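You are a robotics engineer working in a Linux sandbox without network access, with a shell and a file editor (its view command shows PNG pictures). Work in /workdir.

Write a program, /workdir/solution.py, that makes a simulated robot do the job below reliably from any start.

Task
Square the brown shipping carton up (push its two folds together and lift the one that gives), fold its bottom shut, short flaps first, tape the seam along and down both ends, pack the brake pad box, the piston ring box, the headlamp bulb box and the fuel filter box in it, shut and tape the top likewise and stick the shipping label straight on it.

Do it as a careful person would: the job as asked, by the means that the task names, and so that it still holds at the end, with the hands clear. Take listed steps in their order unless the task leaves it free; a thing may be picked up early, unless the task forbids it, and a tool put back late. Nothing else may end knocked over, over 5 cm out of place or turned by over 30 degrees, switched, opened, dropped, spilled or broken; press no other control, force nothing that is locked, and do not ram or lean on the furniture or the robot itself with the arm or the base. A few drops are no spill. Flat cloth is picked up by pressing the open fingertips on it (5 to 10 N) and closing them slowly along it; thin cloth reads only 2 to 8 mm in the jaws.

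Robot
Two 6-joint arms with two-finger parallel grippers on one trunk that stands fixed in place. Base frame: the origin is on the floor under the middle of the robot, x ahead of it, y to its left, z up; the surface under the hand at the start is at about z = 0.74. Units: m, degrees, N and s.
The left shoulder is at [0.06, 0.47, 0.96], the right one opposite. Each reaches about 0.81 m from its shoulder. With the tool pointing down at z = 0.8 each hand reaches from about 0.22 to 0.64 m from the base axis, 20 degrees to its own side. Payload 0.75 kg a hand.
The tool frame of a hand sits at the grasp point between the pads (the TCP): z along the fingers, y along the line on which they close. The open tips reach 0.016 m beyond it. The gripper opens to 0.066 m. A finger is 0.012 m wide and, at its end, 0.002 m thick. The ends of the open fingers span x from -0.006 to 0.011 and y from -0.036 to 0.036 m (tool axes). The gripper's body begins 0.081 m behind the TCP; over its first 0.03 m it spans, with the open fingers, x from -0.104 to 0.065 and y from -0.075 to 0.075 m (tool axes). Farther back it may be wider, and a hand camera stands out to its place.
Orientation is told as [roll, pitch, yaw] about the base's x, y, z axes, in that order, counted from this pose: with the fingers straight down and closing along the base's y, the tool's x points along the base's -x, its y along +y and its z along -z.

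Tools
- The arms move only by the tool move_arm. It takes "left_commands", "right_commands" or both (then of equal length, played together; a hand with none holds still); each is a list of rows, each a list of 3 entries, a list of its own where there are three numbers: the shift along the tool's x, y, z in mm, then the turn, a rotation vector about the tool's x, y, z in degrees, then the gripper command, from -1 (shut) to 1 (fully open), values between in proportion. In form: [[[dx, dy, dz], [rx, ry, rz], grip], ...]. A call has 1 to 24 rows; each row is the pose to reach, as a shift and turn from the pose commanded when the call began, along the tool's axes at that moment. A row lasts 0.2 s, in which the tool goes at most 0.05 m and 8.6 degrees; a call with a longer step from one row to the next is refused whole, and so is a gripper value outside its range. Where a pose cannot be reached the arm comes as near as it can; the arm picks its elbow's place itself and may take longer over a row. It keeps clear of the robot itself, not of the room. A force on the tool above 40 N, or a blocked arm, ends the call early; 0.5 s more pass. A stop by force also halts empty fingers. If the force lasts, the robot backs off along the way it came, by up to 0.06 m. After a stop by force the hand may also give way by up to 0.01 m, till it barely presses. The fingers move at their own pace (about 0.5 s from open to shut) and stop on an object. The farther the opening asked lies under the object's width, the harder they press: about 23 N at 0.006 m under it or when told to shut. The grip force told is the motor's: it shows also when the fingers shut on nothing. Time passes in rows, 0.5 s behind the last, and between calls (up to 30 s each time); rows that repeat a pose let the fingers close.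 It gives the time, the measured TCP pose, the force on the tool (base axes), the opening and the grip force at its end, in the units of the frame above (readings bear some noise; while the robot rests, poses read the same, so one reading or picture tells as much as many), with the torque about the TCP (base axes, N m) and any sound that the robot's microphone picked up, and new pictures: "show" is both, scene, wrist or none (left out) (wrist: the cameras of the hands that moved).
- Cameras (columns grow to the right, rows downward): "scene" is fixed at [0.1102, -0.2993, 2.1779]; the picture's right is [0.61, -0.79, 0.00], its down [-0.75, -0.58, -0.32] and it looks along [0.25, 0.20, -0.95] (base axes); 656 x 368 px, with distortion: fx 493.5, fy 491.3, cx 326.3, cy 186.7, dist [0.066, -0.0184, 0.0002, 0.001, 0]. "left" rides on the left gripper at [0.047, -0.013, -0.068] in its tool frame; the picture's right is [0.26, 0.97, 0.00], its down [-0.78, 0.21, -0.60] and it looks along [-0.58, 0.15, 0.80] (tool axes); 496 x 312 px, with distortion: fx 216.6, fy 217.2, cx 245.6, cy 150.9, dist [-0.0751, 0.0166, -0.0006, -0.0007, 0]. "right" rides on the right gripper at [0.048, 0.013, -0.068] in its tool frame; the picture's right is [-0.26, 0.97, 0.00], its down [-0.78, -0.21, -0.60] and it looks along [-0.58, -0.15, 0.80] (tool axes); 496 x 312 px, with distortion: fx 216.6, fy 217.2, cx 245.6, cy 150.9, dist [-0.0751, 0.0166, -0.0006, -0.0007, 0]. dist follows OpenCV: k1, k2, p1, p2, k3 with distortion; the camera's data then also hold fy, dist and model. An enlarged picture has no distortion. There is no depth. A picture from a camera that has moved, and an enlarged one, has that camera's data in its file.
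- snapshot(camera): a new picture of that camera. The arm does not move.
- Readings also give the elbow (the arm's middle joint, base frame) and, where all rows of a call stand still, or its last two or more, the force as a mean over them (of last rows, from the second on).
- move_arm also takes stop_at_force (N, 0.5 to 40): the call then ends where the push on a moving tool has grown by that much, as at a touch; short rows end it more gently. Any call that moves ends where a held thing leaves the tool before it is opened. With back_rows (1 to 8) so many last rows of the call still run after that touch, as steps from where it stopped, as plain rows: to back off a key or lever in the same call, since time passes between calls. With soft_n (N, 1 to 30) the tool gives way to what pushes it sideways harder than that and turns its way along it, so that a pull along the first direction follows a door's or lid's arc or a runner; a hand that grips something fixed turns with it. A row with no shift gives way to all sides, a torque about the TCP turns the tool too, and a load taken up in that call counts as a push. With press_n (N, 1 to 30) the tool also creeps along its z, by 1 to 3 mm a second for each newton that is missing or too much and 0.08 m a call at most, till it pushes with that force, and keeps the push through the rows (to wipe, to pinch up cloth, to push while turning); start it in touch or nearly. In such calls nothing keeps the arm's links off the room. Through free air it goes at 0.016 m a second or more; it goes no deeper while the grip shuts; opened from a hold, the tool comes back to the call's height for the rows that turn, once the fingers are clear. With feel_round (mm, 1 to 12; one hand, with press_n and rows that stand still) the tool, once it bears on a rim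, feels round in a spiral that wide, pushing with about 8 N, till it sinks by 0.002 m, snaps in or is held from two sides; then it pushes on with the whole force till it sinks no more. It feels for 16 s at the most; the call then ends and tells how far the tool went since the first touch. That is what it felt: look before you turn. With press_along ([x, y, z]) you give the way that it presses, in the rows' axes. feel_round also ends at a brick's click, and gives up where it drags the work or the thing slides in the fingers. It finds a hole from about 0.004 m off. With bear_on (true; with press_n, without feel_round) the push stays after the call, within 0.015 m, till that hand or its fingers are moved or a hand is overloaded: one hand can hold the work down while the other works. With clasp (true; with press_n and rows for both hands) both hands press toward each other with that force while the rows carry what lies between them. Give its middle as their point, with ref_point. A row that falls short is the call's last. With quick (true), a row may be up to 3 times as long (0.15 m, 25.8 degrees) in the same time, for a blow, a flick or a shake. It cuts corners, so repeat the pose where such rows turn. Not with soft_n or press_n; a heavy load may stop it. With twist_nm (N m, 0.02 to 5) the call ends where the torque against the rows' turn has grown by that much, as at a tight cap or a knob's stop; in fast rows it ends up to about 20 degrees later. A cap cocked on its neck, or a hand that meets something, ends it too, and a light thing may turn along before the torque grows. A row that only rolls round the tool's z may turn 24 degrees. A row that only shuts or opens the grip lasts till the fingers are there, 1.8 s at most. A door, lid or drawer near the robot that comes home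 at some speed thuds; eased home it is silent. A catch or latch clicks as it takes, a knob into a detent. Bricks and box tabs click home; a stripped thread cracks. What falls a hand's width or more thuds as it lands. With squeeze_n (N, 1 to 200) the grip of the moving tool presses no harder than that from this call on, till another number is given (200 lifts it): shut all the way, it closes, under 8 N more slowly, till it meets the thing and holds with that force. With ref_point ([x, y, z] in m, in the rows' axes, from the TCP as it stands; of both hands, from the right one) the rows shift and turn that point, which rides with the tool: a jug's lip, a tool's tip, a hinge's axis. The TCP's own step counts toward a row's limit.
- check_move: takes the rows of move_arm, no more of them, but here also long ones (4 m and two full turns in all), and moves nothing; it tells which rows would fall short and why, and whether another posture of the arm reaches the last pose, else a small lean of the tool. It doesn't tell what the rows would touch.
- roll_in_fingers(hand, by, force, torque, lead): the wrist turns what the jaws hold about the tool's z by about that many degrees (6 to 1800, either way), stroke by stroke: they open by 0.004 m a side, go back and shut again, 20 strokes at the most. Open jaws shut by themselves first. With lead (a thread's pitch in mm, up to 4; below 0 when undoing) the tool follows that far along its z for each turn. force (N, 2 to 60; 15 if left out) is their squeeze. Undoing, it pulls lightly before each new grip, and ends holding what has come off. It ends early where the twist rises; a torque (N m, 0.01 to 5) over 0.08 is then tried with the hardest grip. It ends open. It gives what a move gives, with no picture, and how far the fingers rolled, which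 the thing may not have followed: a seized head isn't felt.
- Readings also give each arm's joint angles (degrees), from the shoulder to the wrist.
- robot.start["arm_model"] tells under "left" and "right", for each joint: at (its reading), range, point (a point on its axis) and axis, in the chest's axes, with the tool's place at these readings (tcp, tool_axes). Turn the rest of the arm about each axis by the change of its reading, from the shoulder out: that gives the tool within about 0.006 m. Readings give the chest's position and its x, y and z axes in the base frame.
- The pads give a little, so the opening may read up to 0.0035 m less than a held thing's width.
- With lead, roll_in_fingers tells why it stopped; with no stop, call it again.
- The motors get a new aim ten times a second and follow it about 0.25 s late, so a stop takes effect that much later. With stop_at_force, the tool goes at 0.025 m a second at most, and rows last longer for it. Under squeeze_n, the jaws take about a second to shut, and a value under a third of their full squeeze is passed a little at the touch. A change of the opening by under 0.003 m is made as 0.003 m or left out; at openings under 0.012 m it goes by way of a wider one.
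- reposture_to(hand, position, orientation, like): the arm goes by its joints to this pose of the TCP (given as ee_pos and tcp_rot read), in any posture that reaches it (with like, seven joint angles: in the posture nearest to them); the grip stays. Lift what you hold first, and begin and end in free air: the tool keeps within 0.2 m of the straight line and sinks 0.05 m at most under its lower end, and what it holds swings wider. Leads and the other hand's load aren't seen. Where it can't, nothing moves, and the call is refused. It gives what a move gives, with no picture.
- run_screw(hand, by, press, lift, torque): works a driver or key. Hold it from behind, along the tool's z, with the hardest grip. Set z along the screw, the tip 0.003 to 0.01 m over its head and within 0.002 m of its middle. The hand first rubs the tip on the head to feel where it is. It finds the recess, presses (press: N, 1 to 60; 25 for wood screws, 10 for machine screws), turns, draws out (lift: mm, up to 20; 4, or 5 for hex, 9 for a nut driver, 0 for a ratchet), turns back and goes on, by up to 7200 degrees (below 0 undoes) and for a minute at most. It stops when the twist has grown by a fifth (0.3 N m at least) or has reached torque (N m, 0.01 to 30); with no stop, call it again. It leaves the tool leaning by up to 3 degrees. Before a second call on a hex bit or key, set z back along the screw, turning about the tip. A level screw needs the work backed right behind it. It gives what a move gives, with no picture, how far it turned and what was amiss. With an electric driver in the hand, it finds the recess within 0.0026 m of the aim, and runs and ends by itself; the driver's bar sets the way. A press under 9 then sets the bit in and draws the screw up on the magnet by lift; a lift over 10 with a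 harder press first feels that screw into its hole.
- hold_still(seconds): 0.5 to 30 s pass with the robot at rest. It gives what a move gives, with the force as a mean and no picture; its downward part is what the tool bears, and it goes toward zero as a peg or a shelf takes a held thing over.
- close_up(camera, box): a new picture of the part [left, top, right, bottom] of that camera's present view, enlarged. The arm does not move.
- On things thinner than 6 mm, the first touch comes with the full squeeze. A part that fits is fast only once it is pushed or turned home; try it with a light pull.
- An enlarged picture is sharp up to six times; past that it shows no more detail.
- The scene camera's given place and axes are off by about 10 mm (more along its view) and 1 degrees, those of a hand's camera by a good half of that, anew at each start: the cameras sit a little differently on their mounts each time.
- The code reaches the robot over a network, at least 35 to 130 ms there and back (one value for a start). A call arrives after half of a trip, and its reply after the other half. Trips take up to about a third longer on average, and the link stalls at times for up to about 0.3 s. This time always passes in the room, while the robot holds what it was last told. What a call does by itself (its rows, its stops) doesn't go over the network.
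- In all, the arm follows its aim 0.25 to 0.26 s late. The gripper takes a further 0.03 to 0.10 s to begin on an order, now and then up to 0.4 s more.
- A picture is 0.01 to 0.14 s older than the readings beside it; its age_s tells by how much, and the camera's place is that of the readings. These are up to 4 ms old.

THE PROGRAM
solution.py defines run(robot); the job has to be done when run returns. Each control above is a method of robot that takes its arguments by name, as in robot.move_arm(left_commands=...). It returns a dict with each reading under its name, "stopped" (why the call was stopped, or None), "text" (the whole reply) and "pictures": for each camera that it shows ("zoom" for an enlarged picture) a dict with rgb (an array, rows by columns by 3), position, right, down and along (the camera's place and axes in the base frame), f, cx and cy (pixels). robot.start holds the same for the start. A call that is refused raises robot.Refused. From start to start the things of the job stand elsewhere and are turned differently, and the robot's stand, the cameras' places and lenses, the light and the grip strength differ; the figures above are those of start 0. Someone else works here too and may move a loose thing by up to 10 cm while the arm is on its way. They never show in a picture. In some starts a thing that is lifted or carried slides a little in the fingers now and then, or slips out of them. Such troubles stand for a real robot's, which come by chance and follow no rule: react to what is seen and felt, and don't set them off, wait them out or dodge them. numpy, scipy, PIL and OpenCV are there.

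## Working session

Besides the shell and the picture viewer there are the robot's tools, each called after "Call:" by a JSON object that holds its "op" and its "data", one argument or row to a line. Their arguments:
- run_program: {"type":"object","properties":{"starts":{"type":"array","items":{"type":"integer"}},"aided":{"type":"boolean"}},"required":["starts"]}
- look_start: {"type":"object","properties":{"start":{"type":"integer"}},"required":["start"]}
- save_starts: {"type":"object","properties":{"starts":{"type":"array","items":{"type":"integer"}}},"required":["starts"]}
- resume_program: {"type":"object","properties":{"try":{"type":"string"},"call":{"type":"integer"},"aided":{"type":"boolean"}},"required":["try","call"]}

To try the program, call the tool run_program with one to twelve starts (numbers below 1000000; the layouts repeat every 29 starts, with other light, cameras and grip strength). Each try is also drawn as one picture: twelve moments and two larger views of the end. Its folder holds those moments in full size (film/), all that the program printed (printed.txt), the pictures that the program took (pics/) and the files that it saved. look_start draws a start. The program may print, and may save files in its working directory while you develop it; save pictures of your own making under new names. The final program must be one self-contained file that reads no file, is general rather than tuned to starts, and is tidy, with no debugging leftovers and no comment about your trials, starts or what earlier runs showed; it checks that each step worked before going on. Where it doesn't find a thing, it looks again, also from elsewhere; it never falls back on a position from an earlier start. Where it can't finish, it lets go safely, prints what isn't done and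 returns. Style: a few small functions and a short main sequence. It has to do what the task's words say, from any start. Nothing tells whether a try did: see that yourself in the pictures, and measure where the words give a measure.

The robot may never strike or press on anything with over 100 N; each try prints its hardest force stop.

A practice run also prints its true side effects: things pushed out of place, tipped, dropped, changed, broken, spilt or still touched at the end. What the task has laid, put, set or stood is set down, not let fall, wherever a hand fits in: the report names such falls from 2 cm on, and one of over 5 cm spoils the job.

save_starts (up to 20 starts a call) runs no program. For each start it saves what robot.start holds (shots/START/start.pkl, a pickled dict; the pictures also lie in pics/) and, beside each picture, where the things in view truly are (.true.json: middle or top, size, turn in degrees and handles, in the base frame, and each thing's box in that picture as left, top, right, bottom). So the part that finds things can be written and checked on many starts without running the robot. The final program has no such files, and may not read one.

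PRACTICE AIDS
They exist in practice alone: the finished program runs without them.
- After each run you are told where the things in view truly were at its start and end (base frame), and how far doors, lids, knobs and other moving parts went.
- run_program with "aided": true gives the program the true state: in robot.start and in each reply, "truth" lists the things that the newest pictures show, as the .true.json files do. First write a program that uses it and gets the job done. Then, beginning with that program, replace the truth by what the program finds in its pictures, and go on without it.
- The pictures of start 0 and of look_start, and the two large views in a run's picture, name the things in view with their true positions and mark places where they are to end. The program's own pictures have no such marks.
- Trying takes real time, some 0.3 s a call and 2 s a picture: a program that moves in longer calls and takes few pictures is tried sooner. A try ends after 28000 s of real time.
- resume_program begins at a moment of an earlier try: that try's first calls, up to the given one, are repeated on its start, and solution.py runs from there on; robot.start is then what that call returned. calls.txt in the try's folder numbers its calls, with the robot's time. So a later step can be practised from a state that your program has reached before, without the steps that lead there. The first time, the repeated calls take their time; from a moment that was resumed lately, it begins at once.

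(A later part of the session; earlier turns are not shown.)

```bash
cd /workdir && cat src/core.py
```

```text
"""Squares up a shipping carton, tapes its bottom, packs it, tapes its top and labels it.

Lengths are in metres, angles in degrees and poses are 4 x 4 matrices in the base frame.
A hand's pose is that of the point between its fingertips.
"""
import re
from contextlib import suppress
from dataclasses import dataclass, replace
from functools import cached_property
from itertools import cycle, groupby, product

import cv2
import numpy as np
from numpy.linalg import inv, norm
from scipy.ndimage import map_coordinates
from scipy.optimize import least_squares
from scipy.spatial import KDTree
from scipy.spatial.transform import Rotation

X, Y, Z = np.eye(3)
LEFT, RIGHT = 'left', 'right'
SIDE = {LEFT: 1, RIGHT: -1}
SHUT, OPEN = -1.0, 1.0
TABLE = 0.74
DOWN = np.diag([-1.0, 1.0, -1.0])


class Trouble(Exception):
    """A step did not go as it should."""


# ---------------------------------------------------------------- geometry

def vec(*values):
    return np.array(values, float)


def unit(v):
    return v / norm(v)


def heading(az):
    return np.transpose([np.cos(np.radians(az)), np.sin(np.radians(az)), 0 * az])


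def azimuth(v):
    return np.degrees(np.arctan2(v[1], v[0]))


def wrapped(angle, period=360):
    return (angle + period / 2) % period - period / 2


def turn(axis, angle):
    return cv2.Rodrigues(unit(axis) * np.radians(angle))[0]


def turn_vector(rotation):
    return Rotation.from_matrix(rotation).as_rotvec(degrees=True)


def lean(az, tilt, roll=0):
    """Fingers `tilt` off straight down toward `az`; with no roll they close level, camera below."""
    return turn(Z, az) @ turn(Y, -tilt) @ DOWN @ turn(Z, roll)


def pose(point, rotation=np.eye(3)):
    frame = np.eye(4)
    frame[:3, :3], frame[:3, 3] = rotation, point
    return frame


def at(frame, points):
    return np.asarray(points, float) @ frame[:3, :3].T + frame[:3, 3]


def shifted(frame, shift):
    return pose(frame[:3, 3] + shift, frame[:3, :3])


def backed(frame, distance):
    return shifted(frame, -distance * frame[:3, 2])


def turned(frame, pivot, axis, angle):
    return pose(pivot, turn(axis, angle)) @ shifted(frame, -pivot)


def nudge(values):
    """A frame from a shift and a rotation vector."""
    return pose(values[:3], cv2.Rodrigues(np.radians(values[3:]))[0])


def blend(a, b, share):
    rotation = cv2.Rodrigues(np.radians(turn_vector(a[:3, :3].T @ b[:3, :3])) * share)[0]
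    return pose(a[:3, 3] + share * (b[:3, 3] - a[:3, 3]), a[:3, :3] @ rotation)


def apart(a, b):
    return norm(a[:3, 3] - b[:3, 3]), norm(turn_vector(a[:3, :3].T @ b[:3, :3]))


def sweep(first, last, step=10):
    return np.linspace(first, last, int(abs(last - first) / step) + 2)


def box_distance(points, frame, half):
    beyond = np.abs(at(inv(frame), points)) - half
    return norm(np.maximum(beyond, 0), axis=-1) + np.minimum(beyond.max(-1), 0)


# ---------------------------------------------------------------- the arms

SHOULDER = {hand: vec(0.06, 0.47 * side, 0.96) for hand, side in SIDE.items()}
UPPER_ARM, FOREARM, HAND, TIP, REACH = vec(0.06, 0, 0.3), 0.3, 0.216, 0.016, 0.59
LOWEST, HIGHEST = vec(-175, -104, 2, -175, -105, -175), vec(175, 70, 178, 175, 126, 175)
STIFFNESS = vec(80, 210, 210, 25, 80, 8)  # N m per radian
SAG, MOST_GIVE = 0.006, 0.062
HAND_BALLS = np.array([(0, y, z, r) for y, z, r in ((0, -0.16, 0.04), (0, -0.216, 0.04))]
                      + [(0, s * y, z, r) for s in (-1, 1) for y, z, r in
                         ((0.03, -0.008, 0.008), (0.03, -0.055, 0.02), (0.055, -0.118, 0.028))]
                      + [(-0.08, 0, -0.115, 0.028), (0.04, 0, -0.115, 0.028)])


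def joint_frames(hand, joints):
    """Each joint's axis and a point on it, and the hand's pose."""
    roll = -SIDE[hand] * Z
    point, rotation, axes, points = SHOULDER[hand], np.eye(3), [], []
    links = (0 * Z, UPPER_ARM, FOREARM * Z, 0 * Z, 0 * Z, HAND * Z)
    for angle, axis, link in zip(joints, (roll, Y, Y, roll, Y, roll), links):
        axes.append(rotation @ axis)
        points.append(point)
        rotation = rotation @ turn(axis, angle)
        point = point + rotation @ link
    return np.array(axes), np.array(points), pose(point, rotation)


def arm_balls(hand, joints):
    """Centres and radii of balls that fill the arm."""
    _, points, frame = joint_frames(hand, joints)
    links = np.vstack([np.linspace(points[k], points[k + 1], 6) for k in (1, 2)])
    return np.vstack([links, at(frame, HAND_BALLS[:, :3])]), np.r_[[0.045] * len(links), HAND_BALLS[:, 3]]


def postures(hand, frame):
    """Both sets of joint angles that give this pose."""
    side, upper = SIDE[hand], norm(UPPER_ARM)
    wrist = frame[:3, 3] - HAND * frame[:3, 2] - SHOULDER[hand]
    span = min(norm(wrist), upper + FOREARM - 1e-6)
    rise = np.arctan2(norm(wrist[:2]), wrist[2]) - np.arccos((upper ** 2 + span ** 2 - FOREARM ** 2) / (2 * upper * span))
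    bend = np.arccos((span ** 2 - upper ** 2 - FOREARM ** 2) / (2 * upper * FOREARM))
    crank = np.arctan2(UPPER_ARM[0], UPPER_ARM[2])
    arm = vec(-side * azimuth(wrist), np.degrees(rise - crank), np.degrees(bend + crank))
    rest = (turn(Z, azimuth(wrist)) @ turn(Y, arm[1] + arm[2])).T @ frame[:3, :3]
    first, last = -side * azimuth(rest[:, 2]), -side * azimuth(rest[2] * vec(-1, 1, 1))
    pitch = np.degrees(np.arccos(np.clip(rest[2, 2], -1, 1)))
    return np.r_[arm, first, pitch, last], np.r_[arm, wrapped(first + 180), -pitch, wrapped(last + 180)]


def following(hand, frame, joints):
    """The posture for this pose that a smooth move from these joint angles ends in."""
    return joints + min((wrapped(other - joints) for other in postures(hand, frame)), key=norm)


def legs(hand, path, joints):
    """For each leg of a path begun in this posture, the postures that it passes."""
    for frame in path:
        start, passed = joint_frames(hand, joints)[2], []
        for share in np.linspace(0, 1, int(apart(start, frame)[1] / 15) + 2)[1:]:
            joints = following(hand, blend(start, frame, share), joints)
            passed.append(joints)
        yield passed


def joint_room(hand, path, joints):
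    """How far the joints stay from their limits along a path begun in this posture."""
    passed = np.vstack([*legs(hand, path, joints)])
    return min((passed - LOWEST).min(), (HIGHEST - passed).min())


def stretch(hand, frame):
    return norm(backed(frame, HAND)[:3, 3] - SHOULDER[hand])


def seconds_for(hand, a, b, speed, spin, laden):
    """A nearly straight arm has to bend slowly, or the friction of its elbow reads as a blow."""
    spans = stretch(hand, a), stretch(hand, b)
    bending = np.interp(max(spans) + 0.035 * laden, (0.53, 0.57, 0.59, 0.62), (0.25, 0.06, 0.025, 0.015))
    return max(*np.divide(apart(a, b), (speed, spin)), np.ptp(spans) / bending)


def within_reach(hand, frame, tool=(0, 0, 0)):
    """The pose, leant toward the shoulder about the fingertips or a tool as far as the arm's length and swing call for."""
    pivot = at(frame, tool)
    axis, best, least = np.cross(SHOULDER[hand] - pivot, pivot - backed(frame, HAND)[:3, 3]), frame, np.inf
    for angle in range(60):
        leant = turned(frame, pivot, axis, angle)
        excess = 1000 * max(stretch(hand, leant) - REACH, 0) + max(postures(hand, leant)[0][1] + 4 - HIGHEST[1], 0)
        if excess >= least:
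            break
        best, least = leant, excess
    return best


def raised(joints, angle):
    """The posture lifted at the shoulder, but not so far that the wrist comes over it."""
    wrist = turn(Y, joints[1]) @ (UPPER_ARM + turn(Y, joints[2]) @ Z * FOREARM)
    return joints - vec(0, np.clip(np.degrees(np.arctan2(wrist[0], wrist[2])) - 25, 0, angle), 0, 0, 0, 0)


def between(route):
    """Postures a few degrees apart along a way through these."""
    return route[:1] + [joints for a, b in zip(route, route[1:])
                        for joints in np.linspace(a, b, int(np.ceil(np.abs(b - a).max() / 6)) + 1)[1:]]


def tip_height(frame):
    """The height of the lower edge of the shut fingertips."""
    return frame[2, 3] - 0.006 * abs(frame[2, 0])


def opened(width):
    """The gripper command for this opening."""
    return min(OPEN, width / 0.033 - 1)


class Arms:
    """Moves the hands along paths of poses and keeps track of what they were told."""

    def __init__(self, robot):
        self.robot, self.reading, self.heard, self.row = robot, robot.start, '', 0
        self.grips = {hand: OPEN for hand in SIDE}
        self.offsets = {hand: np.zeros(6) for hand in SIDE}  # by how much the joints truly lie beyond their readings
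        self.aim = {hand: self.read_pose(hand) for hand in SIDE}  # the last command, as the readings would give it
        self.lag = {hand: SAG * Z for hand in SIDE}
        self.tool = {hand: 0 * Z for hand in SIDE}  # the point of each hand that is steered and that pushes
        self.obstacles, self.adrift = {}, set()

    def read_pose(self, hand):
        rotation = Rotation.from_euler('xyz', self.reading[hand + '_tcp_rot'], degrees=True).as_matrix()
        return backed(pose(self.reading[hand + '_ee_pos'], rotation @ DOWN), -TIP)

    def joints(self, hand):
        return np.delete(self.reading[hand + '_joint angles'], 2) + self.offsets[hand]

    def pose(self, hand):
        return joint_frames(hand, self.joints(hand))[2]

    def aimed_joints(self, hand):
        return following(hand, self.aim[hand], self.joints(hand)) + self.offsets[hand]

    def opening(self, hand):
        return self.reading[hand + '_finger_gap']

    def goal(self, hand):
        return shifted(joint_frames(hand, self.aimed_joints(hand))[2], -self.lag[hand])

    def error(self, hand, goal):
        return at(goal, self.tool[hand]) - at(self.pose(hand), self.tool[hand])

    def holds(self, hand):
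        return self.grips[hand] == SHUT and self.opening(hand) > 0.0015 and self.reading[hand + '_grasp_force'] > 3

    def call(self, name, aims, **arguments):
        try:
            self.reading = getattr(self.robot, name)(**arguments)
        except self.robot.Refused as refusal:
            raise Trouble(str(refusal)) from None
        self.heard += ' '.join(line for line in self.reading['text'].splitlines() if line.startswith('heard'))
        self.aim.update({hand: self.read_pose(hand) for hand in aims} if self.reading['stopped'] else aims)
        if self.reading['stopped']:
            self.adrift.update(aims)
            raise Trouble(self.reading['stopped'])

    def anchor(self, hands):
        """Rows are relative, so after a stop or a pose out of reach their origin is set anew."""
        for hand in hands:
            if hand in self.adrift or apart(self.aim[hand], self.read_pose(hand))[0] > 0.04:
                self.reposture(hand, self.aimed_joints(hand))

    def play(self, rows, **options):
        """Sends one pose for each row and hand."""
        for self.row in range(0, len(next(iter(rows.values()))), 24):
            commands, parts = {}, {hand: frames[self.row:self.row + 24] for hand, frames in rows.items()}
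            for hand, frames in parts.items():
                steps = [inv(backed(self.aim[hand], TIP)) @ backed(frame, TIP) for frame in frames]
                commands[hand + '_commands'] = [
                    [(1000 * step[:3, 3]).tolist(), turn_vector(step[:3, :3]).tolist(), self.grips[hand]] for step in steps]
            self.call('move_arm', {hand: frames[-1] for hand, frames in parts.items()}, **commands, **options)

    def follow(self, paths, speed, spin, slowness=1, **options):
        """Friction can pass for a blow, and a flap between open fingers for a held thing, so a stopped path is taken up again, slowly."""
        rows = {hand: [self.aim[hand]] for hand in paths}
        for step in zip(*paths.values()):
            ends = {hand: (rows[hand][-1], frame) for hand, frame in zip(paths, step)}
            seconds = slowness * max(seconds_for(hand, *leg, speed, spin, self.tool[hand].any()) for hand, leg in ends.items())
            count = max(1, int(np.ceil(seconds / 0.2)))
            for hand, leg in ends.items():
                rows[hand] += [blend(*leg, (row + 1) / count) for row in range(count)]
        try:
            self.play({hand: frames[1:] for hand, frames in rows.items()}, **options)
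        except Trouble as trouble:
            stop = re.search(r'row (\d+).*(force|held thing)', str(trouble))
            if options or not stop or (slowness > 1 if stop[2] == 'force' else SHUT in map(self.grips.get, paths)):
                raise
            self.follow({hand: frames[self.row + int(stop[1]):] for hand, frames in rows.items()}, speed, spin, 3)

    def move(self, paths, speed=0.15, spin=35, **options):
        """Follows a pose or a list of poses for each hand named; two lists go in step."""
        aims = {}
        for hand, path in paths.items():
            path = [within_reach(hand, shifted(frame, self.lag[hand]), self.tool[hand]) for frame in np.reshape(path, (-1, 4, 4))]
            aims[hand] = [joint_frames(hand, passed[-1] - self.offsets[hand])[2] for passed in legs(hand, path, self.joints(hand))]
        self.follow(aims, speed, spin, **options)

    def relax(self, hands=SIDE):
        self.lag.update({hand: SAG * Z for hand in hands})

    def shift(self, shifts, speed=0.15):
        """Moves from where the hands are, whatever they were pressing toward."""
        self.relax(shifts)
        self.move({hand: [self.pose(hand), shifted(self.pose(hand), shift)] for hand, shift in shifts.items()}, speed)

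    def reach(self, paths, speed=0.12, tolerance=0.002):
        """Moves through free air and then makes up for the sag and friction of the joints."""
        self.move(paths, speed)
        goals = {hand: self.goal(hand) for hand in paths}
        self.anchor(paths)
        for _ in range(3):
            errors = {hand: self.error(hand, goal) for hand, goal in goals.items()}
            errors = {hand: error for hand, error in errors.items() if norm(error) > tolerance}
            if not errors:
                break
            for hand, error in errors.items():
                self.lag[hand] = np.clip(self.lag[hand] + 0.8 * error, (-0.015, -0.015, -0.001), (0.015, 0.015, 0.025))
            self.move({hand: goals[hand] for hand in errors})

    def approach(self, paths):
        """Goes the last way to a thing slowly, and stops if it is met too soon."""
        self.move(paths, 0.04, stop_at_force=20)

    def track(self, frames, pushes=None, firm=True):
        """Moves on under load and makes up in the next move for what the hands fell short by, except into something firm."""
        pushes = pushes or {hand: 0 * Z for hand in frames}
        self.move({hand: self.pushing(hand, frame, pushes[hand]) for hand, frame in frames.items()}, 0.08, 25)
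        for hand, frame in frames.items():
            error, way = self.error(hand, frame), firm * pushes[hand] / (norm(pushes[hand]) + 1e-9)
            self.lag[hand] = np.clip(self.lag[hand] + 0.6 * (error - error @ way * way), -0.035, 0.035)

    def touch(self, frames):
        """Sets fingertips down on what lies at these poses and gives the heights at which they came to rest."""
        for hand in frames:
            self.lag[hand][2] = SAG
        self.move({hand: self.pushing(hand, frame, -7 * Z) for hand, frame in frames.items()}, 0.03)
        return {hand: tip_height(self.pose(hand)) for hand in frames}

    def wait(self, seconds):
        self.play({hand: [self.aim[hand]] * round(seconds / 0.2) for hand in SIDE})

    def set_down(self, hands):
        """Lowers what these hands hold until it bears on something, and lets go."""
        if hands:
            with suppress(Trouble):
                self.move({hand: pose((*self.pose(hand)[:2, 3], TABLE + 0.015), self.pose(hand)[:3, :3]) for hand in hands},
                          0.04, stop_at_force=14)
            with suppress(Trouble):
                self.grip({hand: opened(self.opening(hand) + 0.016) for hand in hands})

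    def draw_back(self, hand):
        self.relax([hand])
        frame = self.pose(hand)
        rise = np.clip(TABLE + 0.33 - frame[2, 3], 0, 0.12)
        eased = shifted(frame, 0.05 * rise * Z)
        with suppress(Trouble):
            self.move({hand: [eased, backed(eased, rise / 2), shifted(backed(eased, rise / 2), rise * Z)]}, 0.08)

    def withdraw(self, hands=SIDE):
        """Frees the hands from whatever they were at."""
        self.set_down([hand for hand in hands if self.holds(hand)])
        for hand in hands:
            self.tool[hand] = 0 * Z
            self.draw_back(hand)

    def pushing(self, hand, frame, force):
        """The pose to aim for so that the soft joints push with this force at `frame`."""
        frame = within_reach(hand, frame, self.tool[hand])
        axes, points, _ = joint_frames(hand, following(hand, frame, self.joints(hand)))
        levers = np.cross(axes, frame[:3, 3] - points)
        give = np.cross(axes, at(frame, self.tool[hand]) - points) @ force / STIFFNESS
        give *= min(1, MOST_GIVE / (norm(give @ levers) + 1e-9))
        return pose(frame[:3, 3] + give @ levers, cv2.Rodrigues(give @ axes)[0] @ frame[:3, :3])

    def grip(self, grips, rows=3, **options):
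        self.grips.update({hand: float(grip) for hand, grip in grips.items()})
        self.play({hand: [self.aim[hand]] * rows for hand in grips}, **options)

    def clearance(self, hand, route):
        """The least room between the arm and its surroundings on a way through these postures."""
        centres, radii = (np.concatenate(part) for part in zip(*(arm_balls(hand, joints) for joints in between(route))))
        other = LEFT if hand == RIGHT else RIGHT
        others, other_radii = arm_balls(other, self.joints(other))
        room = [box_distance(centres, *box) for box in self.obstacles.values()]
        room.append((norm(centres[:, None] - others, axis=-1) - other_radii).min(1))
        return (np.min(room, axis=0) - radii).min()

    def reposture(self, hand, joints):
        joints = joints - self.offsets[hand]
        frame = joint_frames(hand, joints)[2]
        angles = Rotation.from_matrix(frame[:3, :3] @ DOWN).as_euler('xyz', degrees=True)
        self.call('reposture_to', {hand: frame}, hand=hand, position=backed(frame, TIP)[:3, 3].tolist(),
                  orientation=angles.tolist(), like=np.insert(joints, 2, 0).tolist())
        self.adrift.discard(hand)

    def swing(self, hand, goal):
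        """Goes by the joints to a posture, lifting the arm over what lies between."""
        start = self.joints(hand)
        if np.allclose(start, goal):
            return
        enough = min(0.04, self.clearance(hand, [start]), self.clearance(hand, [goal])) - 0.004
        best, room = None, -np.inf
        for up, down in sorted(product((0, 12, 25, 40, 60), repeat=2), key=sum):
            route = [start, raised(start, up), raised(goal, down), goal]
            if room < enough and (found := self.clearance(hand, route)) > room:
                best, room = route, found
        self.relax([hand])
        # Rows cannot steer the wrist where it is straight, so that part is left to the joints.
        for straight, part in groupby(between(best)[1:], key=lambda joints: abs(joints[4]) < 15):
            part = list(part)
            if straight:
                for joints in part[::-6][::-1]:
                    self.reposture(hand, joints)
            else:
                self.move({hand: [joint_frames(hand, joints)[2] for joints in part]}, 0.24, 42)
        self.anchor([hand])

    def travel(self, hand, *path):
        """Goes to the start of a path, in the posture from which all of it can be followed."""
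        path = [within_reach(hand, frame) for frame in path]
        self.swing(hand, max(postures(hand, path[0]), key=lambda joints: min(joint_room(hand, path, joints), 12)
                             - 0.01 * norm(joints - self.joints(hand))))
```

```bash
cd /workdir && cat src/things.py && sed -n 1,420p src/job.py
```

```text
# ---------------------------------------------------------------- the things

NEAR, FAR, RIGHT_FLAP, LEFT_FLAP = range(4)
SHORT_FLAPS, LONG_FLAPS = {LEFT: FAR, RIGHT: NEAR}, {LEFT: LEFT_FLAP, RIGHT: RIGHT_FLAP}
FLAP, FACE, FLOOR = 0.086, 0.053, -0.045
SPRUNG = (90, 90, 53, 53)  # where the flaps come to rest once they have been shut
FLAT = 2  # the angle between the walls of the carton as it comes
FLAT_TOP = TABLE + 0.011  # its height under a fingertip in the middle of either half
BOARD, SPARES_BOARD = TABLE + 0.009, vec(0.34, 0.21)
BRAKE, RING, BULB, FILTER = 'brake pad box', 'piston ring box', 'headlamp bulb box', 'fuel filter box'
GOODS = {BRAKE: vec(0.085, 0.052, 0.03), RING: vec(0.075, 0.055, 0.022),
         BULB: vec(0.078, 0.04, 0.04), FILTER: vec(0.088, 0.038, 0.038)}
LABEL, FEEDER, GUN_LEVEL = vec(0.114, 0.076), TABLE + 0.084, TABLE + 0.038
# The gun's frame lies in its roller, with x from the handle to the roller and z up when it lies on its side.
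GUN_HANDLE = vec(-0.234, 0.035, 0)
GUN_GRIP = pose(vec(-0.184, 0.035, -0.018), lean(0, 10, 180))
GUN_HELD = pose(vec(-0.188, 0.035, -0.014), lean(0, 45.5, 180))  # lifted, it swings until the handle rests on the hand


@dataclass(frozen=True)
class Carton:
    """The carton, with the end that is worked on up or, when it lies, toward the robot."""
    x: float
    y: float
    az: float
    shear: float = 90
    lying: bool = False
    based: bool = False  # whether the other end is shut
    flaps: tuple = (0, 0, 0, 0)
    taped: bool = False

    @property
    def level(self):
        """The frame in its middle with x along the seam and z up."""
        height = 0.004 + 0.085 * np.sin(np.radians(self.shear)) if self.lying else FACE if self.based else 0.137
        return pose(vec(self.x, self.y, TABLE + height), turn(Z, self.az))

    @property
    def frame(self):
        """The frame in its middle with x along the seam and z toward the end that is worked on."""
        return self.level @ pose(0 * Z, turn(X, -90 * self.lying))

    @property
    def shut(self):
        return min(self.flaps[2:]) > 78

    @property
    def half_length(self):
        return 0.124 + 0.085 * abs(np.cos(np.radians(self.shear)))

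    def point(self, along, across, up):
        return at(self.level, (along, across, up))

    def hinge(self, flap):
        """The frame in the middle of a flap's hinge, with x out of the carton and y along the hinge."""
        side = 1 if flap in (FAR, LEFT_FLAP) else -1
        if flap in (NEAR, FAR):
            middle, out = vec(0.12 * side, 0, 0.047), self.shear - 90 * side
        else:
            middle, out = 0.085 * side * heading(self.shear) + 0.051 * Z, 90 * side
        return self.frame @ pose(middle + 0.002 * heading(out), turn(Z, out))

    def on_flap(self, flap, angle, radius, off=0.0):
        """A point this far from a flap's hinge and `off` its outer face, were it folded by this angle."""
        return at(self.hinge(flap), turn(Y, -angle) @ vec(off, 0, radius))

    def bounds(self):
        skew, spread = np.radians(self.shear), FLAP * np.sin(np.radians(max(0, -min(self.flaps))))
        top = FACE + (0 if min(self.flaps) > 85 else FLAP)
        bottom = FACE + (0 if self.based else FLAP)
        return (backed(self.frame, (bottom - top) / 2),
                vec(self.half_length, 0.004 + 0.085 * np.sin(skew) + spread, (top + bottom) / 2))


# ---------------------------------------------------------------- the job

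# For each look at the flat carton: the hand's heading off the arm's, its tilt and roll, and its distance.
VIEWPOINTS = ((60, 55, -160, 0.2), (0, 20, -60, 0.2), (-60, 40, -60, 0.22), (30, 40, 60, 0.22),
              (-30, 40, 0, 0.26), (60, 55, 160, 0.2), (-30, 55, 120, 0.2))


def viewpoint(target, rotation, distance):
    """The pose in which a hand's camera sees a point clear of the open fingers."""
    return pose(target - rotation @ vec(-0.4 * distance, 0, distance), rotation)


def first_found(what, least, fits):
    """The first of these fits that shows well enough; later ones, and the looks that they need, are not made."""
    for found, merit in fits:
        if merit > least:
            return found
    raise Trouble(f'the {what} was not found')


class Job:
    """The robot and what is known of its things."""

    def __init__(self, robot):
        self.arms = Arms(robot)
        self.sight = Sight(robot, self.arms)
        self.carton = self.place = self.gun = self.gun_home = self.board = self.lane = None
        self.goods, self.bare = {}, []
        self.arms.obstacles = {'table and boards': (pose(vec(0, 0, TABLE)), vec(2, 2, 0.07)),
                               'stand': (pose(vec(-0.1, 0, TABLE)), vec(0.27, 0.6, 0.1)),
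                               'back of the table': (pose(vec(0.9, 0, TABLE)), vec(0.2, 1, 0.25))}

    def clear_view(self, frame, half, hands=SIDE):
        """Swings arms aside until they hide nothing of this box from the scene camera."""
        points = at(frame, half * list(product(*(np.linspace(-1, 1, int(size / 0.03) + 2) for size in half))))
        for hand in hands:
            now = self.arms.joints(hand)
            bends = [raised(now, up)[1:3] for up in (0, 15, 35)] + [(12, 77)]
            choices = [vec(swing, *bend, *now[3:]) for swing in np.arange(now[0], -110, -12) for bend in bends]
            choices = [now] + [joints for joints in choices if self.arms.clearance(hand, [joints]) > 0.04]
            self.arms.swing(hand, min(choices, key=lambda joints: self.sight.hidden(points, *arm_balls(hand, joints)).sum()))

    def peer(self, hand, target, rotation, distance):
        self.arms.grip({hand: OPEN}, 1)
        self.arms.travel(hand, viewpoint(target, rotation, distance))
        return self.sight.wrist(hand)

    def views(self, frame, half, hands=SIDE):
        """Views of a box: from the scene camera, and then from several sides with the nearest of the hands that are free."""
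        self.clear_view(frame, half, hands)
        middle = frame[:3, 3]
        yield self.sight.scene(middle, 0.12 + 0.9 * half.max())
        for hand in sorted(hands, key=lambda hand: SIDE[hand] * (0.1 - middle[1]))[:1]:
            for az in (-20, 25):
                yield self.peer(hand, middle, lean(azimuth(middle - SHOULDER[hand]) + az, 10), 0.26)

    def expect(self, **changes):
        self.carton = replace(self.carton, **changes)
        self.arms.obstacles['carton'] = self.carton.bounds()

    def look(self, *others, loose=(), hands=SIDE):
        """Measures the carton anew; it stands as expected or in one of these other ways."""
        frame, half = self.carton.bounds()
        self.expect(**vars(first_found('carton', 6, (max((view.carton(guess, loose) for guess in (self.carton, *others)), key=second)
                                                     for view in self.views(frame, half + 0.01, hands)))))
        return self.carton

    def confirm(self):
        """With the hands about to take hold, checks that nobody has moved the carton."""
        view = self.sight.scene(self.carton.point(0, 0, 0), 0.3)
        carton, merit = view.carton(self.carton)
        if apart(carton.level, self.carton.level)[0] > 0.012 and merit > 5 + view.support(carton_faces(self.carton, view.eye)):
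            self.expect(**vars(carton))
            raise Trouble('the carton was moved')

    def attempt(self, action, what, tries=3, hands=SIDE):
        """Repeats an action until it goes without trouble."""
        for _ in range(tries):
            try:
                return action()
            except Trouble as trouble:
                print(f'Trouble in trying to {what}: {trouble}')
                self.arms.withdraw(hands)
        raise Trouble(f'could not {what}')

    def until(self, done, action, what, tries=3):
        """Repeats an action until its check passes."""
        for _ in range(tries):
            if done():
                return
            with suppress(Trouble):
                self.attempt(action, what, 1)
        if not done():
            raise Trouble(f'could not {what}')


def work_place(gun, distance):
    """A place on the table beside the tape board that both arms reach, side on to the left shoulder."""
    handle = at(gun, GUN_HANDLE)
    places = [vec(x, y, 0.96) for x in np.arange(max(0.345, handle[0] - 0.022), 0.5, 0.005)
              for y in handle[1] - np.arange(0.235, 0.4, 0.005)]
    best = min(places, key=lambda place: 3 * abs(norm(place - SHOULDER[LEFT]) - distance) + abs(place[0] - 0.38)
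               + 5 * max(norm(place - SHOULDER[RIGHT]) - 0.635, 0))
    return dict(x=best[0], y=best[1], az=azimuth(best - SHOULDER[LEFT]) + 99)


def is_easy(arms, hand, frame):
    joints = postures(hand, frame)[0]
    return (0.25 < stretch(hand, frame) < REACH and joint_room(hand, [frame], joints) > 6
            and abs(joints[4]) > 20 and arms.clearance(hand, [joints]) > 0.035)


def find_flat_carton(job):
    carton = first_found('carton', 9, (view.flat_carton() for view in job.views(pose(vec(0.43, 0, TABLE)), vec(0.2, 0.33, 0.02))))
    job.carton, job.arms.obstacles['carton'] = carton, carton.bounds()
    return carton


def feel_carton(job, hand):
    """The joint angles with the fingertips set down on the flat carton."""
    spot = job.carton.point(0.12 * SIDE[hand], 0, -0.002)
    frame = pose(spot, lean(azimuth(spot - SHOULDER[hand]), 8))
    job.arms.grip({hand: SHUT}, 1)
    job.arms.travel(hand, shifted(frame, 0.04 * Z), frame)
    job.arms.touch({hand: frame})
    joints = job.arms.joints(hand)
    job.arms.withdraw([hand])
    return joints


def calibrate(job):
    """Looks at the flat carton from many sides with both hands, since the joints lie degrees off their readings."""
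    arms, carton, shots = job.arms, find_flat_carton(job), []
    arms.grip({LEFT: OPEN, RIGHT: OPEN}, 1)
    for hand, side in SIDE.items():
        target = carton.point(0.06 * side, 0, 0)
        for az, tilt, roll, distance in VIEWPOINTS:
            frame = viewpoint(target, lean(azimuth(target - SHOULDER[hand]) + side * az, tilt, side * roll), distance)
            if is_easy(arms, hand, frame):
                arms.swing(hand, postures(hand, frame)[0])
                view = job.sight.wrist(hand)
                shots.append((hand, arms.joints(hand), view))
        if norm(find_flat_carton(job).point(0.2, 0, 0) - carton.point(0.2, 0, 0)) > 0.012:
            raise Trouble('the carton was moved')
    shots.append((SCENE, None, job.sight.scene(carton.point(0, 0, 0), 0.33)))
    job.expect(**vars(job.sight.calibrate(carton, shots, {hand: feel_carton(job, hand) for hand in SIDE})))


def find_gun(job, hands=SIDE):
    guess, reach = (vec(0.62, 0.26, 0), (0.14, 0.17)) if job.gun is None else (place_of(job.gun), (0.12, 0.12))
    views = job.views(pose(vec(*guess[:2], TABLE) + (-0.15, 0.04, 0)), vec(0.08, 0, 0.03) + (*reach, 0), hands)
    job.gun = first_found('tape gun', 9, (view.gun(guess, reach) for view in views))


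def survey(job):
    job.attempt(lambda: calibrate(job), 'calibrate the arms')
    find_gun(job)
    board = first_found('spares board', 9, (view.find([sheet(SPARES_BOARD)], BOARD, vec(0.48, -0.38, 0), (0.16, 0.18), range(0, 180, 8))
                                            for view in job.views(pose(vec(0.48, -0.38, TABLE)), vec(0.2, 0.24, 0.02))))
    job.gun_home, job.place, job.board = job.gun, work_place(job.gun, 0.52), (board, vec(*SPARES_BOARD / 2, 0.05))


def to_gun(job, points):
    return GUN_HANDLE[1] - at(inv(job.gun), points)[..., 1]


class Squeeze:
    """Where the hands go as the lying carton opens, with its left fold drawn away from the tape gun and toward the right arm."""

    def __init__(self, job):
        self.arms, self.carton = job.arms, job.carton
        self.along = heading(self.carton.az)
        self.pitch = turn(self.along, -12)  # hands in line with the forearms give way less
        self.first = vec(self.carton.x, self.carton.y, TABLE) + self.along * self.carton.half_length
        self.first_room = to_gun(job, self.first)
        self.last_room = max(self.first_room, 0.22, to_gun(job, vec(0.42, 0.09, 0)))

    def room(self, shear):
        """The sliding has to be over before the right hand bears down."""
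        rate = np.clip(2 * (self.last_room - self.first_room), 0.2, 0.32)
        gained = rate * (np.cos(np.radians(max(self.carton.shear, 32))) - np.cos(np.radians(min(shear, 72))))
        return np.clip(self.first_room + gained, self.first_room, self.last_room)

    def wall(self, shear):
        return Z * np.sin(np.radians(shear)) - self.along * np.cos(np.radians(shear))

    def left_fold(self, shear):
        return self.first - self.along * (self.room(shear) - self.first_room)

    def push(self, shear):
        """The force on the right fold: toward the left fold at first, then down the wall so that nothing slides."""
        squeeze = np.interp(shear, (20, 34, 45, 60, 72, 84), (18, 14.5, 11, 8, 6, 0))
        bearing = np.interp(shear, (70, 84, 105, 135), (0, 14, 12, 5))
        return (squeeze * unit(0.24 * self.along - 0.17 * self.wall(shear))
                + min(bearing, 4) * self.wall(shear + 90) - bearing * self.wall(shear))

    def left(self, shear, share=1.0):
        """The left fingertips as a stop: leaning on the table, their front edge is level with the crease."""
        tilt = min(np.interp(self.room(shear), (0.115, 0.145, 0.17, 0.21), (12, 20, 20, 36)), np.interp(shear, (34, 60), (20, 36)))
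        risen = np.interp(shear, (20, 40), (0, 1))
        frame = pose(self.left_fold(shear) + 0.003 * self.along + 0.005 * risen * Z, self.pitch @ lean(self.carton.az + 180, tilt))
        return self.arms.pushing(LEFT, frame, -share * self.push(min(shear, 70)) * (1, 1, 0) - 7 * (share > 0) * (1 - risen) * Z)

    def right(self, shear, share=1.0):
        """The flank of the right fingers on the other fold, rolling over it as it rises."""
        fold = self.left_fold(shear) - 0.244 * self.along + 0.17 * self.wall(shear) + 0.008 * Z
        frame = pose(fold, self.pitch @ lean(self.carton.az, np.interp(shear, (30, 80), (14, -35)), 90))
        return self.arms.pushing(RIGHT, frame @ pose((0, -0.005, 0.013)), share * self.push(shear))

    def both(self, shear, share=1.0):
        return {LEFT: self.left(shear, share), RIGHT: self.right(shear, share)}

    def parted(self, shear, gap):
        return {LEFT: shifted(self.left(shear, 0), (gap - 0.005) * self.along), RIGHT: shifted(self.right(shear, 0), -gap * self.along)}


def drag(job, shift):
    """Slides the flat carton with the left fingertips."""
    arms, frame = job.arms, pose(job.carton.point(0, 0, 0.007) + 0.02 * unit(shift), lean(job.carton.az + 180, 12))
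    arms.grip({LEFT: SHUT}, 1)
    arms.travel(LEFT, shifted(frame, 0.04 * Z))
    arms.touch({LEFT: frame})
    arms.move({LEFT: arms.pushing(LEFT, shifted(frame, shift), 4 * unit(shift) - 7 * Z)}, 0.04)
    arms.move({LEFT: [shifted(frame, shift + height * Z) for height in (0.005, 0.05)]})


def best_shift(job):
    """How the flat carton should slide to be in easy reach, with room for a fingertip between each fold and the board beside it."""
    def merit(shift):
        left, right = (job.carton.point(0, 0, 0) + shift + folds * (side, side, 0) for side in (1, -1))
        left, right = to_gun(job, left) - 0.08, box_distance(right, *job.board)
        room = min(left[4] - 0.018, right[4] - 0.015, left.min() + 0.005, right.min() + 0.005, 0.014)
        return room + 0.15 * min(left[4], 0.066) - 0.06 * norm(shift) - 0.15 * max(abs(job.carton.x + shift[0] - 0.41), 0.025)

    folds = np.array([(job.carton.half_length, across, 0) for across in np.linspace(-0.14, 0.14, 9)]) @ turn(Z, -job.carton.az)
    return max(np.array(list(product(np.arange(-0.08, 0.06, 0.01), np.arange(-0.06, 0.06, 0.002), [0]))), key=merit)


def land(arms, frames, along):
    """Sets the fingertips on the table beside the folds. One that lands high slides inward: off a board, or dragging the carton from under it."""
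    for _ in range(4):
        hand, height = max(arms.touch(frames).items(), key=second)
        if height < TABLE + 0.0065:
            return
        inward = -SIDE[hand] * along
        slid = shifted(frames[hand], 0.009 * inward)
        arms.move({hand: arms.pushing(hand, slid, 4 * inward - 7 * Z)}, 0.02)
        if tip_height(arms.pose(hand)) < height - 0.004:
            frames = {**frames, hand: slid}
        else:
            arms.reach({hand: [shifted(slid, 0.022 * Z), shifted(frames[hand], 0.022 * Z)]})
    arms.touch(frames)


def squeeze_open(job, gap, rise):
    """Pushes the two folds together, lifts the right one and takes it well past square, since card springs back."""
    arms, squeeze, start = job.arms, Squeeze(job), job.carton.shear
    along, parted = squeeze.along, squeeze.parted(start, gap)

    def push_to(shears, share=1.0):
        """Gives the distance between the hands afterwards."""
        arms.move(together([squeeze.both(shear, share) for shear in shears]), 0.045, 20)
        span = apart(arms.pose(LEFT), arms.pose(RIGHT))[0]
        if span < norm(0.24 * along - 0.17 * squeeze.wall(shears[-1])) - 0.02:
            raise Trouble('a fingertip slipped off its fold')
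        return span

    arms.grip({LEFT: SHUT, RIGHT: SHUT}, 1)
    for hand, frame in parted.items():
        arms.travel(hand, shifted(frame, 0.09 * Z), frame, *(squeeze.both(shear)[hand] for shear in sweep(start, 86)))
    arms.reach(lifted(parted, 0.02))
    job.confirm()
    if start < 5:
        land(arms, parted, along)
        arms.lag[RIGHT] += rise * Z
    else:
        arms.reach({RIGHT: parted[RIGHT]})
        arms.touch({LEFT: parted[LEFT]})
    push_to([start], 0.45)
    if start < 20:
        try:
            flat = push_to([start + 7], 0.55)
            push_to([start + 9])
            if flat - push_to([start + 18, start + 32]) < 0.007:
                raise Trouble('the folds did not give')
        except Trouble:
            arms.move(together([squeeze.both(start + 6, 0.45), lifted(parted, 0.008)]), 0.06)
            raise
        start += 38
    push_to(sweep(min(start, 80), 86, 6))
    short = arms.error(RIGHT, squeeze.right(86, 0)) - arms.error(LEFT, away := squeeze.left(86, 0))
    arms.lag[RIGHT] += np.clip(short @ along, 0, 0.03) * along
    push_to([86])
    arms.move({LEFT: [shifted(away, 0.03 * along + 0.03 * Z), shifted(away, 0.16 * along + 0.17 * Z)]})
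    arms.move({RIGHT: [squeeze.right(shear) for shear in sweep(94, 141)]}, 0.05)
    arms.wait(4.5)
    arms.move({RIGHT: [shifted(squeeze.right(135, 0), height * Z) for height in (0.02, 0.12)]}, 0.05)
    middle = squeeze.left_fold(90) - 0.124 * along
    job.expect(x=middle[0], y=middle[1], shear=90)


def is_square(job):
    """The scene camera tells the skew of a lying carton badly, so the right hand's looks into its open end."""
    carton = job.look(*(replace(job.carton, shear=shear) for shear in {FLAT, 25, 57, 90} - {job.carton.shear}))
    if carton.shear > 12:
        view = job.peer(RIGHT, carton.point(0, 0, 0), lean(carton.az - 55, 25), 0.26)
        job.expect(**vars(max((view.carton(replace(carton, shear=shear)) for shear in (carton.shear, 180 - carton.shear)), key=second)[0]))
    return abs(job.carton.shear - 90) < 12


def open_up(job, gap, rise):
    if job.carton.shear == FLAT and norm(shift := best_shift(job)) > 0.006:
        drag(job, shift)
        job.look()
    squeeze_open(job, gap, rise)


def square_up(job):
    gaps, rises = cycle((0.008, 0.008, 0.012, 0.012)), cycle((0, 0.005, 0.009))
    job.until(lambda: is_square(job), lambda: open_up(job, next(gaps), next(rises)), 'square the carton up', tries=10)


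def turn_up(job):
    """Pinches a short flap of the lying carton and stands it at the work place, that end up."""
    arms, carton = job.arms, job.carton
    goal = replace(carton, lying=False, **job.place)
    sagged = replace(goal, shear=90 if goal.based else 78).hinge(NEAR) @ inv(goal.hinge(NEAR))  # its weight skews an open tube
    goal = sagged @ goal.frame
    pinch = pose(carton.on_flap(NEAR, carton.flaps[NEAR], FLAP - 0.03))
    pinch = inv(carton.frame) @ pose(pinch[:3, 3] + 0.02 * Z, lean(carton.az - 90, 45))
    lifted, above = shifted(carton.frame, 0.06 * Z), shifted(goal, 0.04 * Z)
    way = [shifted(blend(lifted, above, share), 0.045 * np.sin(np.pi * share) * Z) @ pinch for share in np.linspace(0, 1, 9)]
    arms.grip({RIGHT: 0.4}, 1)
    arms.travel(RIGHT, backed(carton.frame @ pinch, 0.08), *way)
    arms.reach({RIGHT: backed(carton.frame @ pinch, 0.055)})
    job.confirm()
    arms.reach({RIGHT: carton.frame @ pinch}, 0.08)
    arms.grip({RIGHT: SHUT})
    arms.move({RIGHT: way}, 0.2, 42)
    arms.move({RIGHT: shifted(goal @ pinch, 0.003 * Z)}, 0.04)
    arms.grip({RIGHT: 0.2})
    arms.move({RIGHT: backed(arms.goal(RIGHT), 0.08)})
    job.expect(lying=False, **job.place)


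def stand_up(job):
    before = job.carton
    job.until(lambda: not job.look(before).lying, lambda: turn_up(job), 'stand the carton up')


def together(steps):
    return {hand: [step[hand] for step in steps] for hand in SIDE}


def lifted(frames, height):
    return {hand: shifted(frame, height * Z) for hand, frame in frames.items()}


def come_down(job, steps, lift=0.07):
    """Lowers both hands to the first of these pairs of poses, in postures that suit them all."""
    arms = job.arms
    for hand, path in together(steps).items():
        arms.travel(hand, shifted(path[0], lift * Z), *path)
    arms.reach(lifted(steps[0], lift / 2 + 0.01))
    job.confirm()
    arms.reach(steps[0], tolerance=0.004)


def pinching_long_flaps(carton, angle):
    return {hand: carton.hinge(flap) @ pose(0 * Z, turn(Y, -angle)) @ pose((FLAP - 0.026) * Z, lean(-90 * SIDE[hand], -22 * SIDE[hand]))
            for hand, flap in LONG_FLAPS.items()}


def carry_and_spread(job):
    """Pinches both long flaps, takes the carton to the work place, trues it and bends the flaps out of the way."""
    arms, carton = job.arms, job.carton
    goal = replace(carton, shear=90, **job.place)
    past = replace(goal, shear=90 + np.clip(0.8 * (90 - carton.shear), -15, 15))
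    angle = min(np.mean(carton.flaps[2:]), -6)
    found = {hand: pinching_long_flaps(carton, min(carton.flaps[flap], -6))[hand] for hand, flap in LONG_FLAPS.items()}
    steps = [found, lifted(found, 0.02), lifted(pinching_long_flaps(past, angle), 0.02)]
    steps += [pinching_long_flaps(past, bent) for bent in sweep(angle, -48)]
    arms.grip({LEFT: 0.4, RIGHT: 0.4}, 1)
    come_down(job, steps)
    arms.grip({LEFT: SHUT, RIGHT: SHUT})
    arms.move(together(steps[1:]), 0.08)
    arms.wait(4)
    if not all(map(arms.holds, SIDE)):
        raise Trouble('a long flap is not between the fingers')
    arms.move(together([pinching_long_flaps(goal, bent) for bent in sweep(-48, -28)]), 0.08)
    arms.grip({LEFT: 0.2, RIGHT: 0.2})
    arms.move({hand: backed(arms.goal(hand), 0.07) for hand in SIDE})
    job.expect(shear=90, flaps=(*carton.flaps[:2], -25, -25), **job.place)


def in_place(job):
    carton, place = job.look(loose=[flap for flap in LONG_FLAPS.values() if job.carton.flaps[flap] > -18]), job.place
    return (np.hypot(carton.x - place['x'], carton.y - place['y']) < 0.02 and abs(carton.az - place['az']) < 6
            and abs(carton.shear - 90) < 8 and max(carton.flaps[2:]) < -10 and sum(carton.flaps[2:]) < -32)


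def spread(job):
    job.until(lambda: in_place(job), lambda: carry_and_spread(job), 'put the carton in place with its long flaps spread')


def folding(carton, flap, angle, force):
    """A force square to a flap."""
    return carton.on_flap(flap, angle, 0, -force) - carton.on_flap(flap, angle, 0)


def jaw_width(angle):
    return np.interp(angle, (62, 95), (0.042, 0.024))


def at_end(carton, hand, tilt, *spot):
    """A hand at a spot on its short flap, leaning in and closing along the seam."""
    flap = SHORT_FLAPS[hand]
    return pose(carton.on_flap(flap, *spot) + 0.008 * heading(carton.az + 90), lean(azimuth(-carton.hinge(flap)[:3, 0]), tilt, -90 * SIDE[hand]))
```

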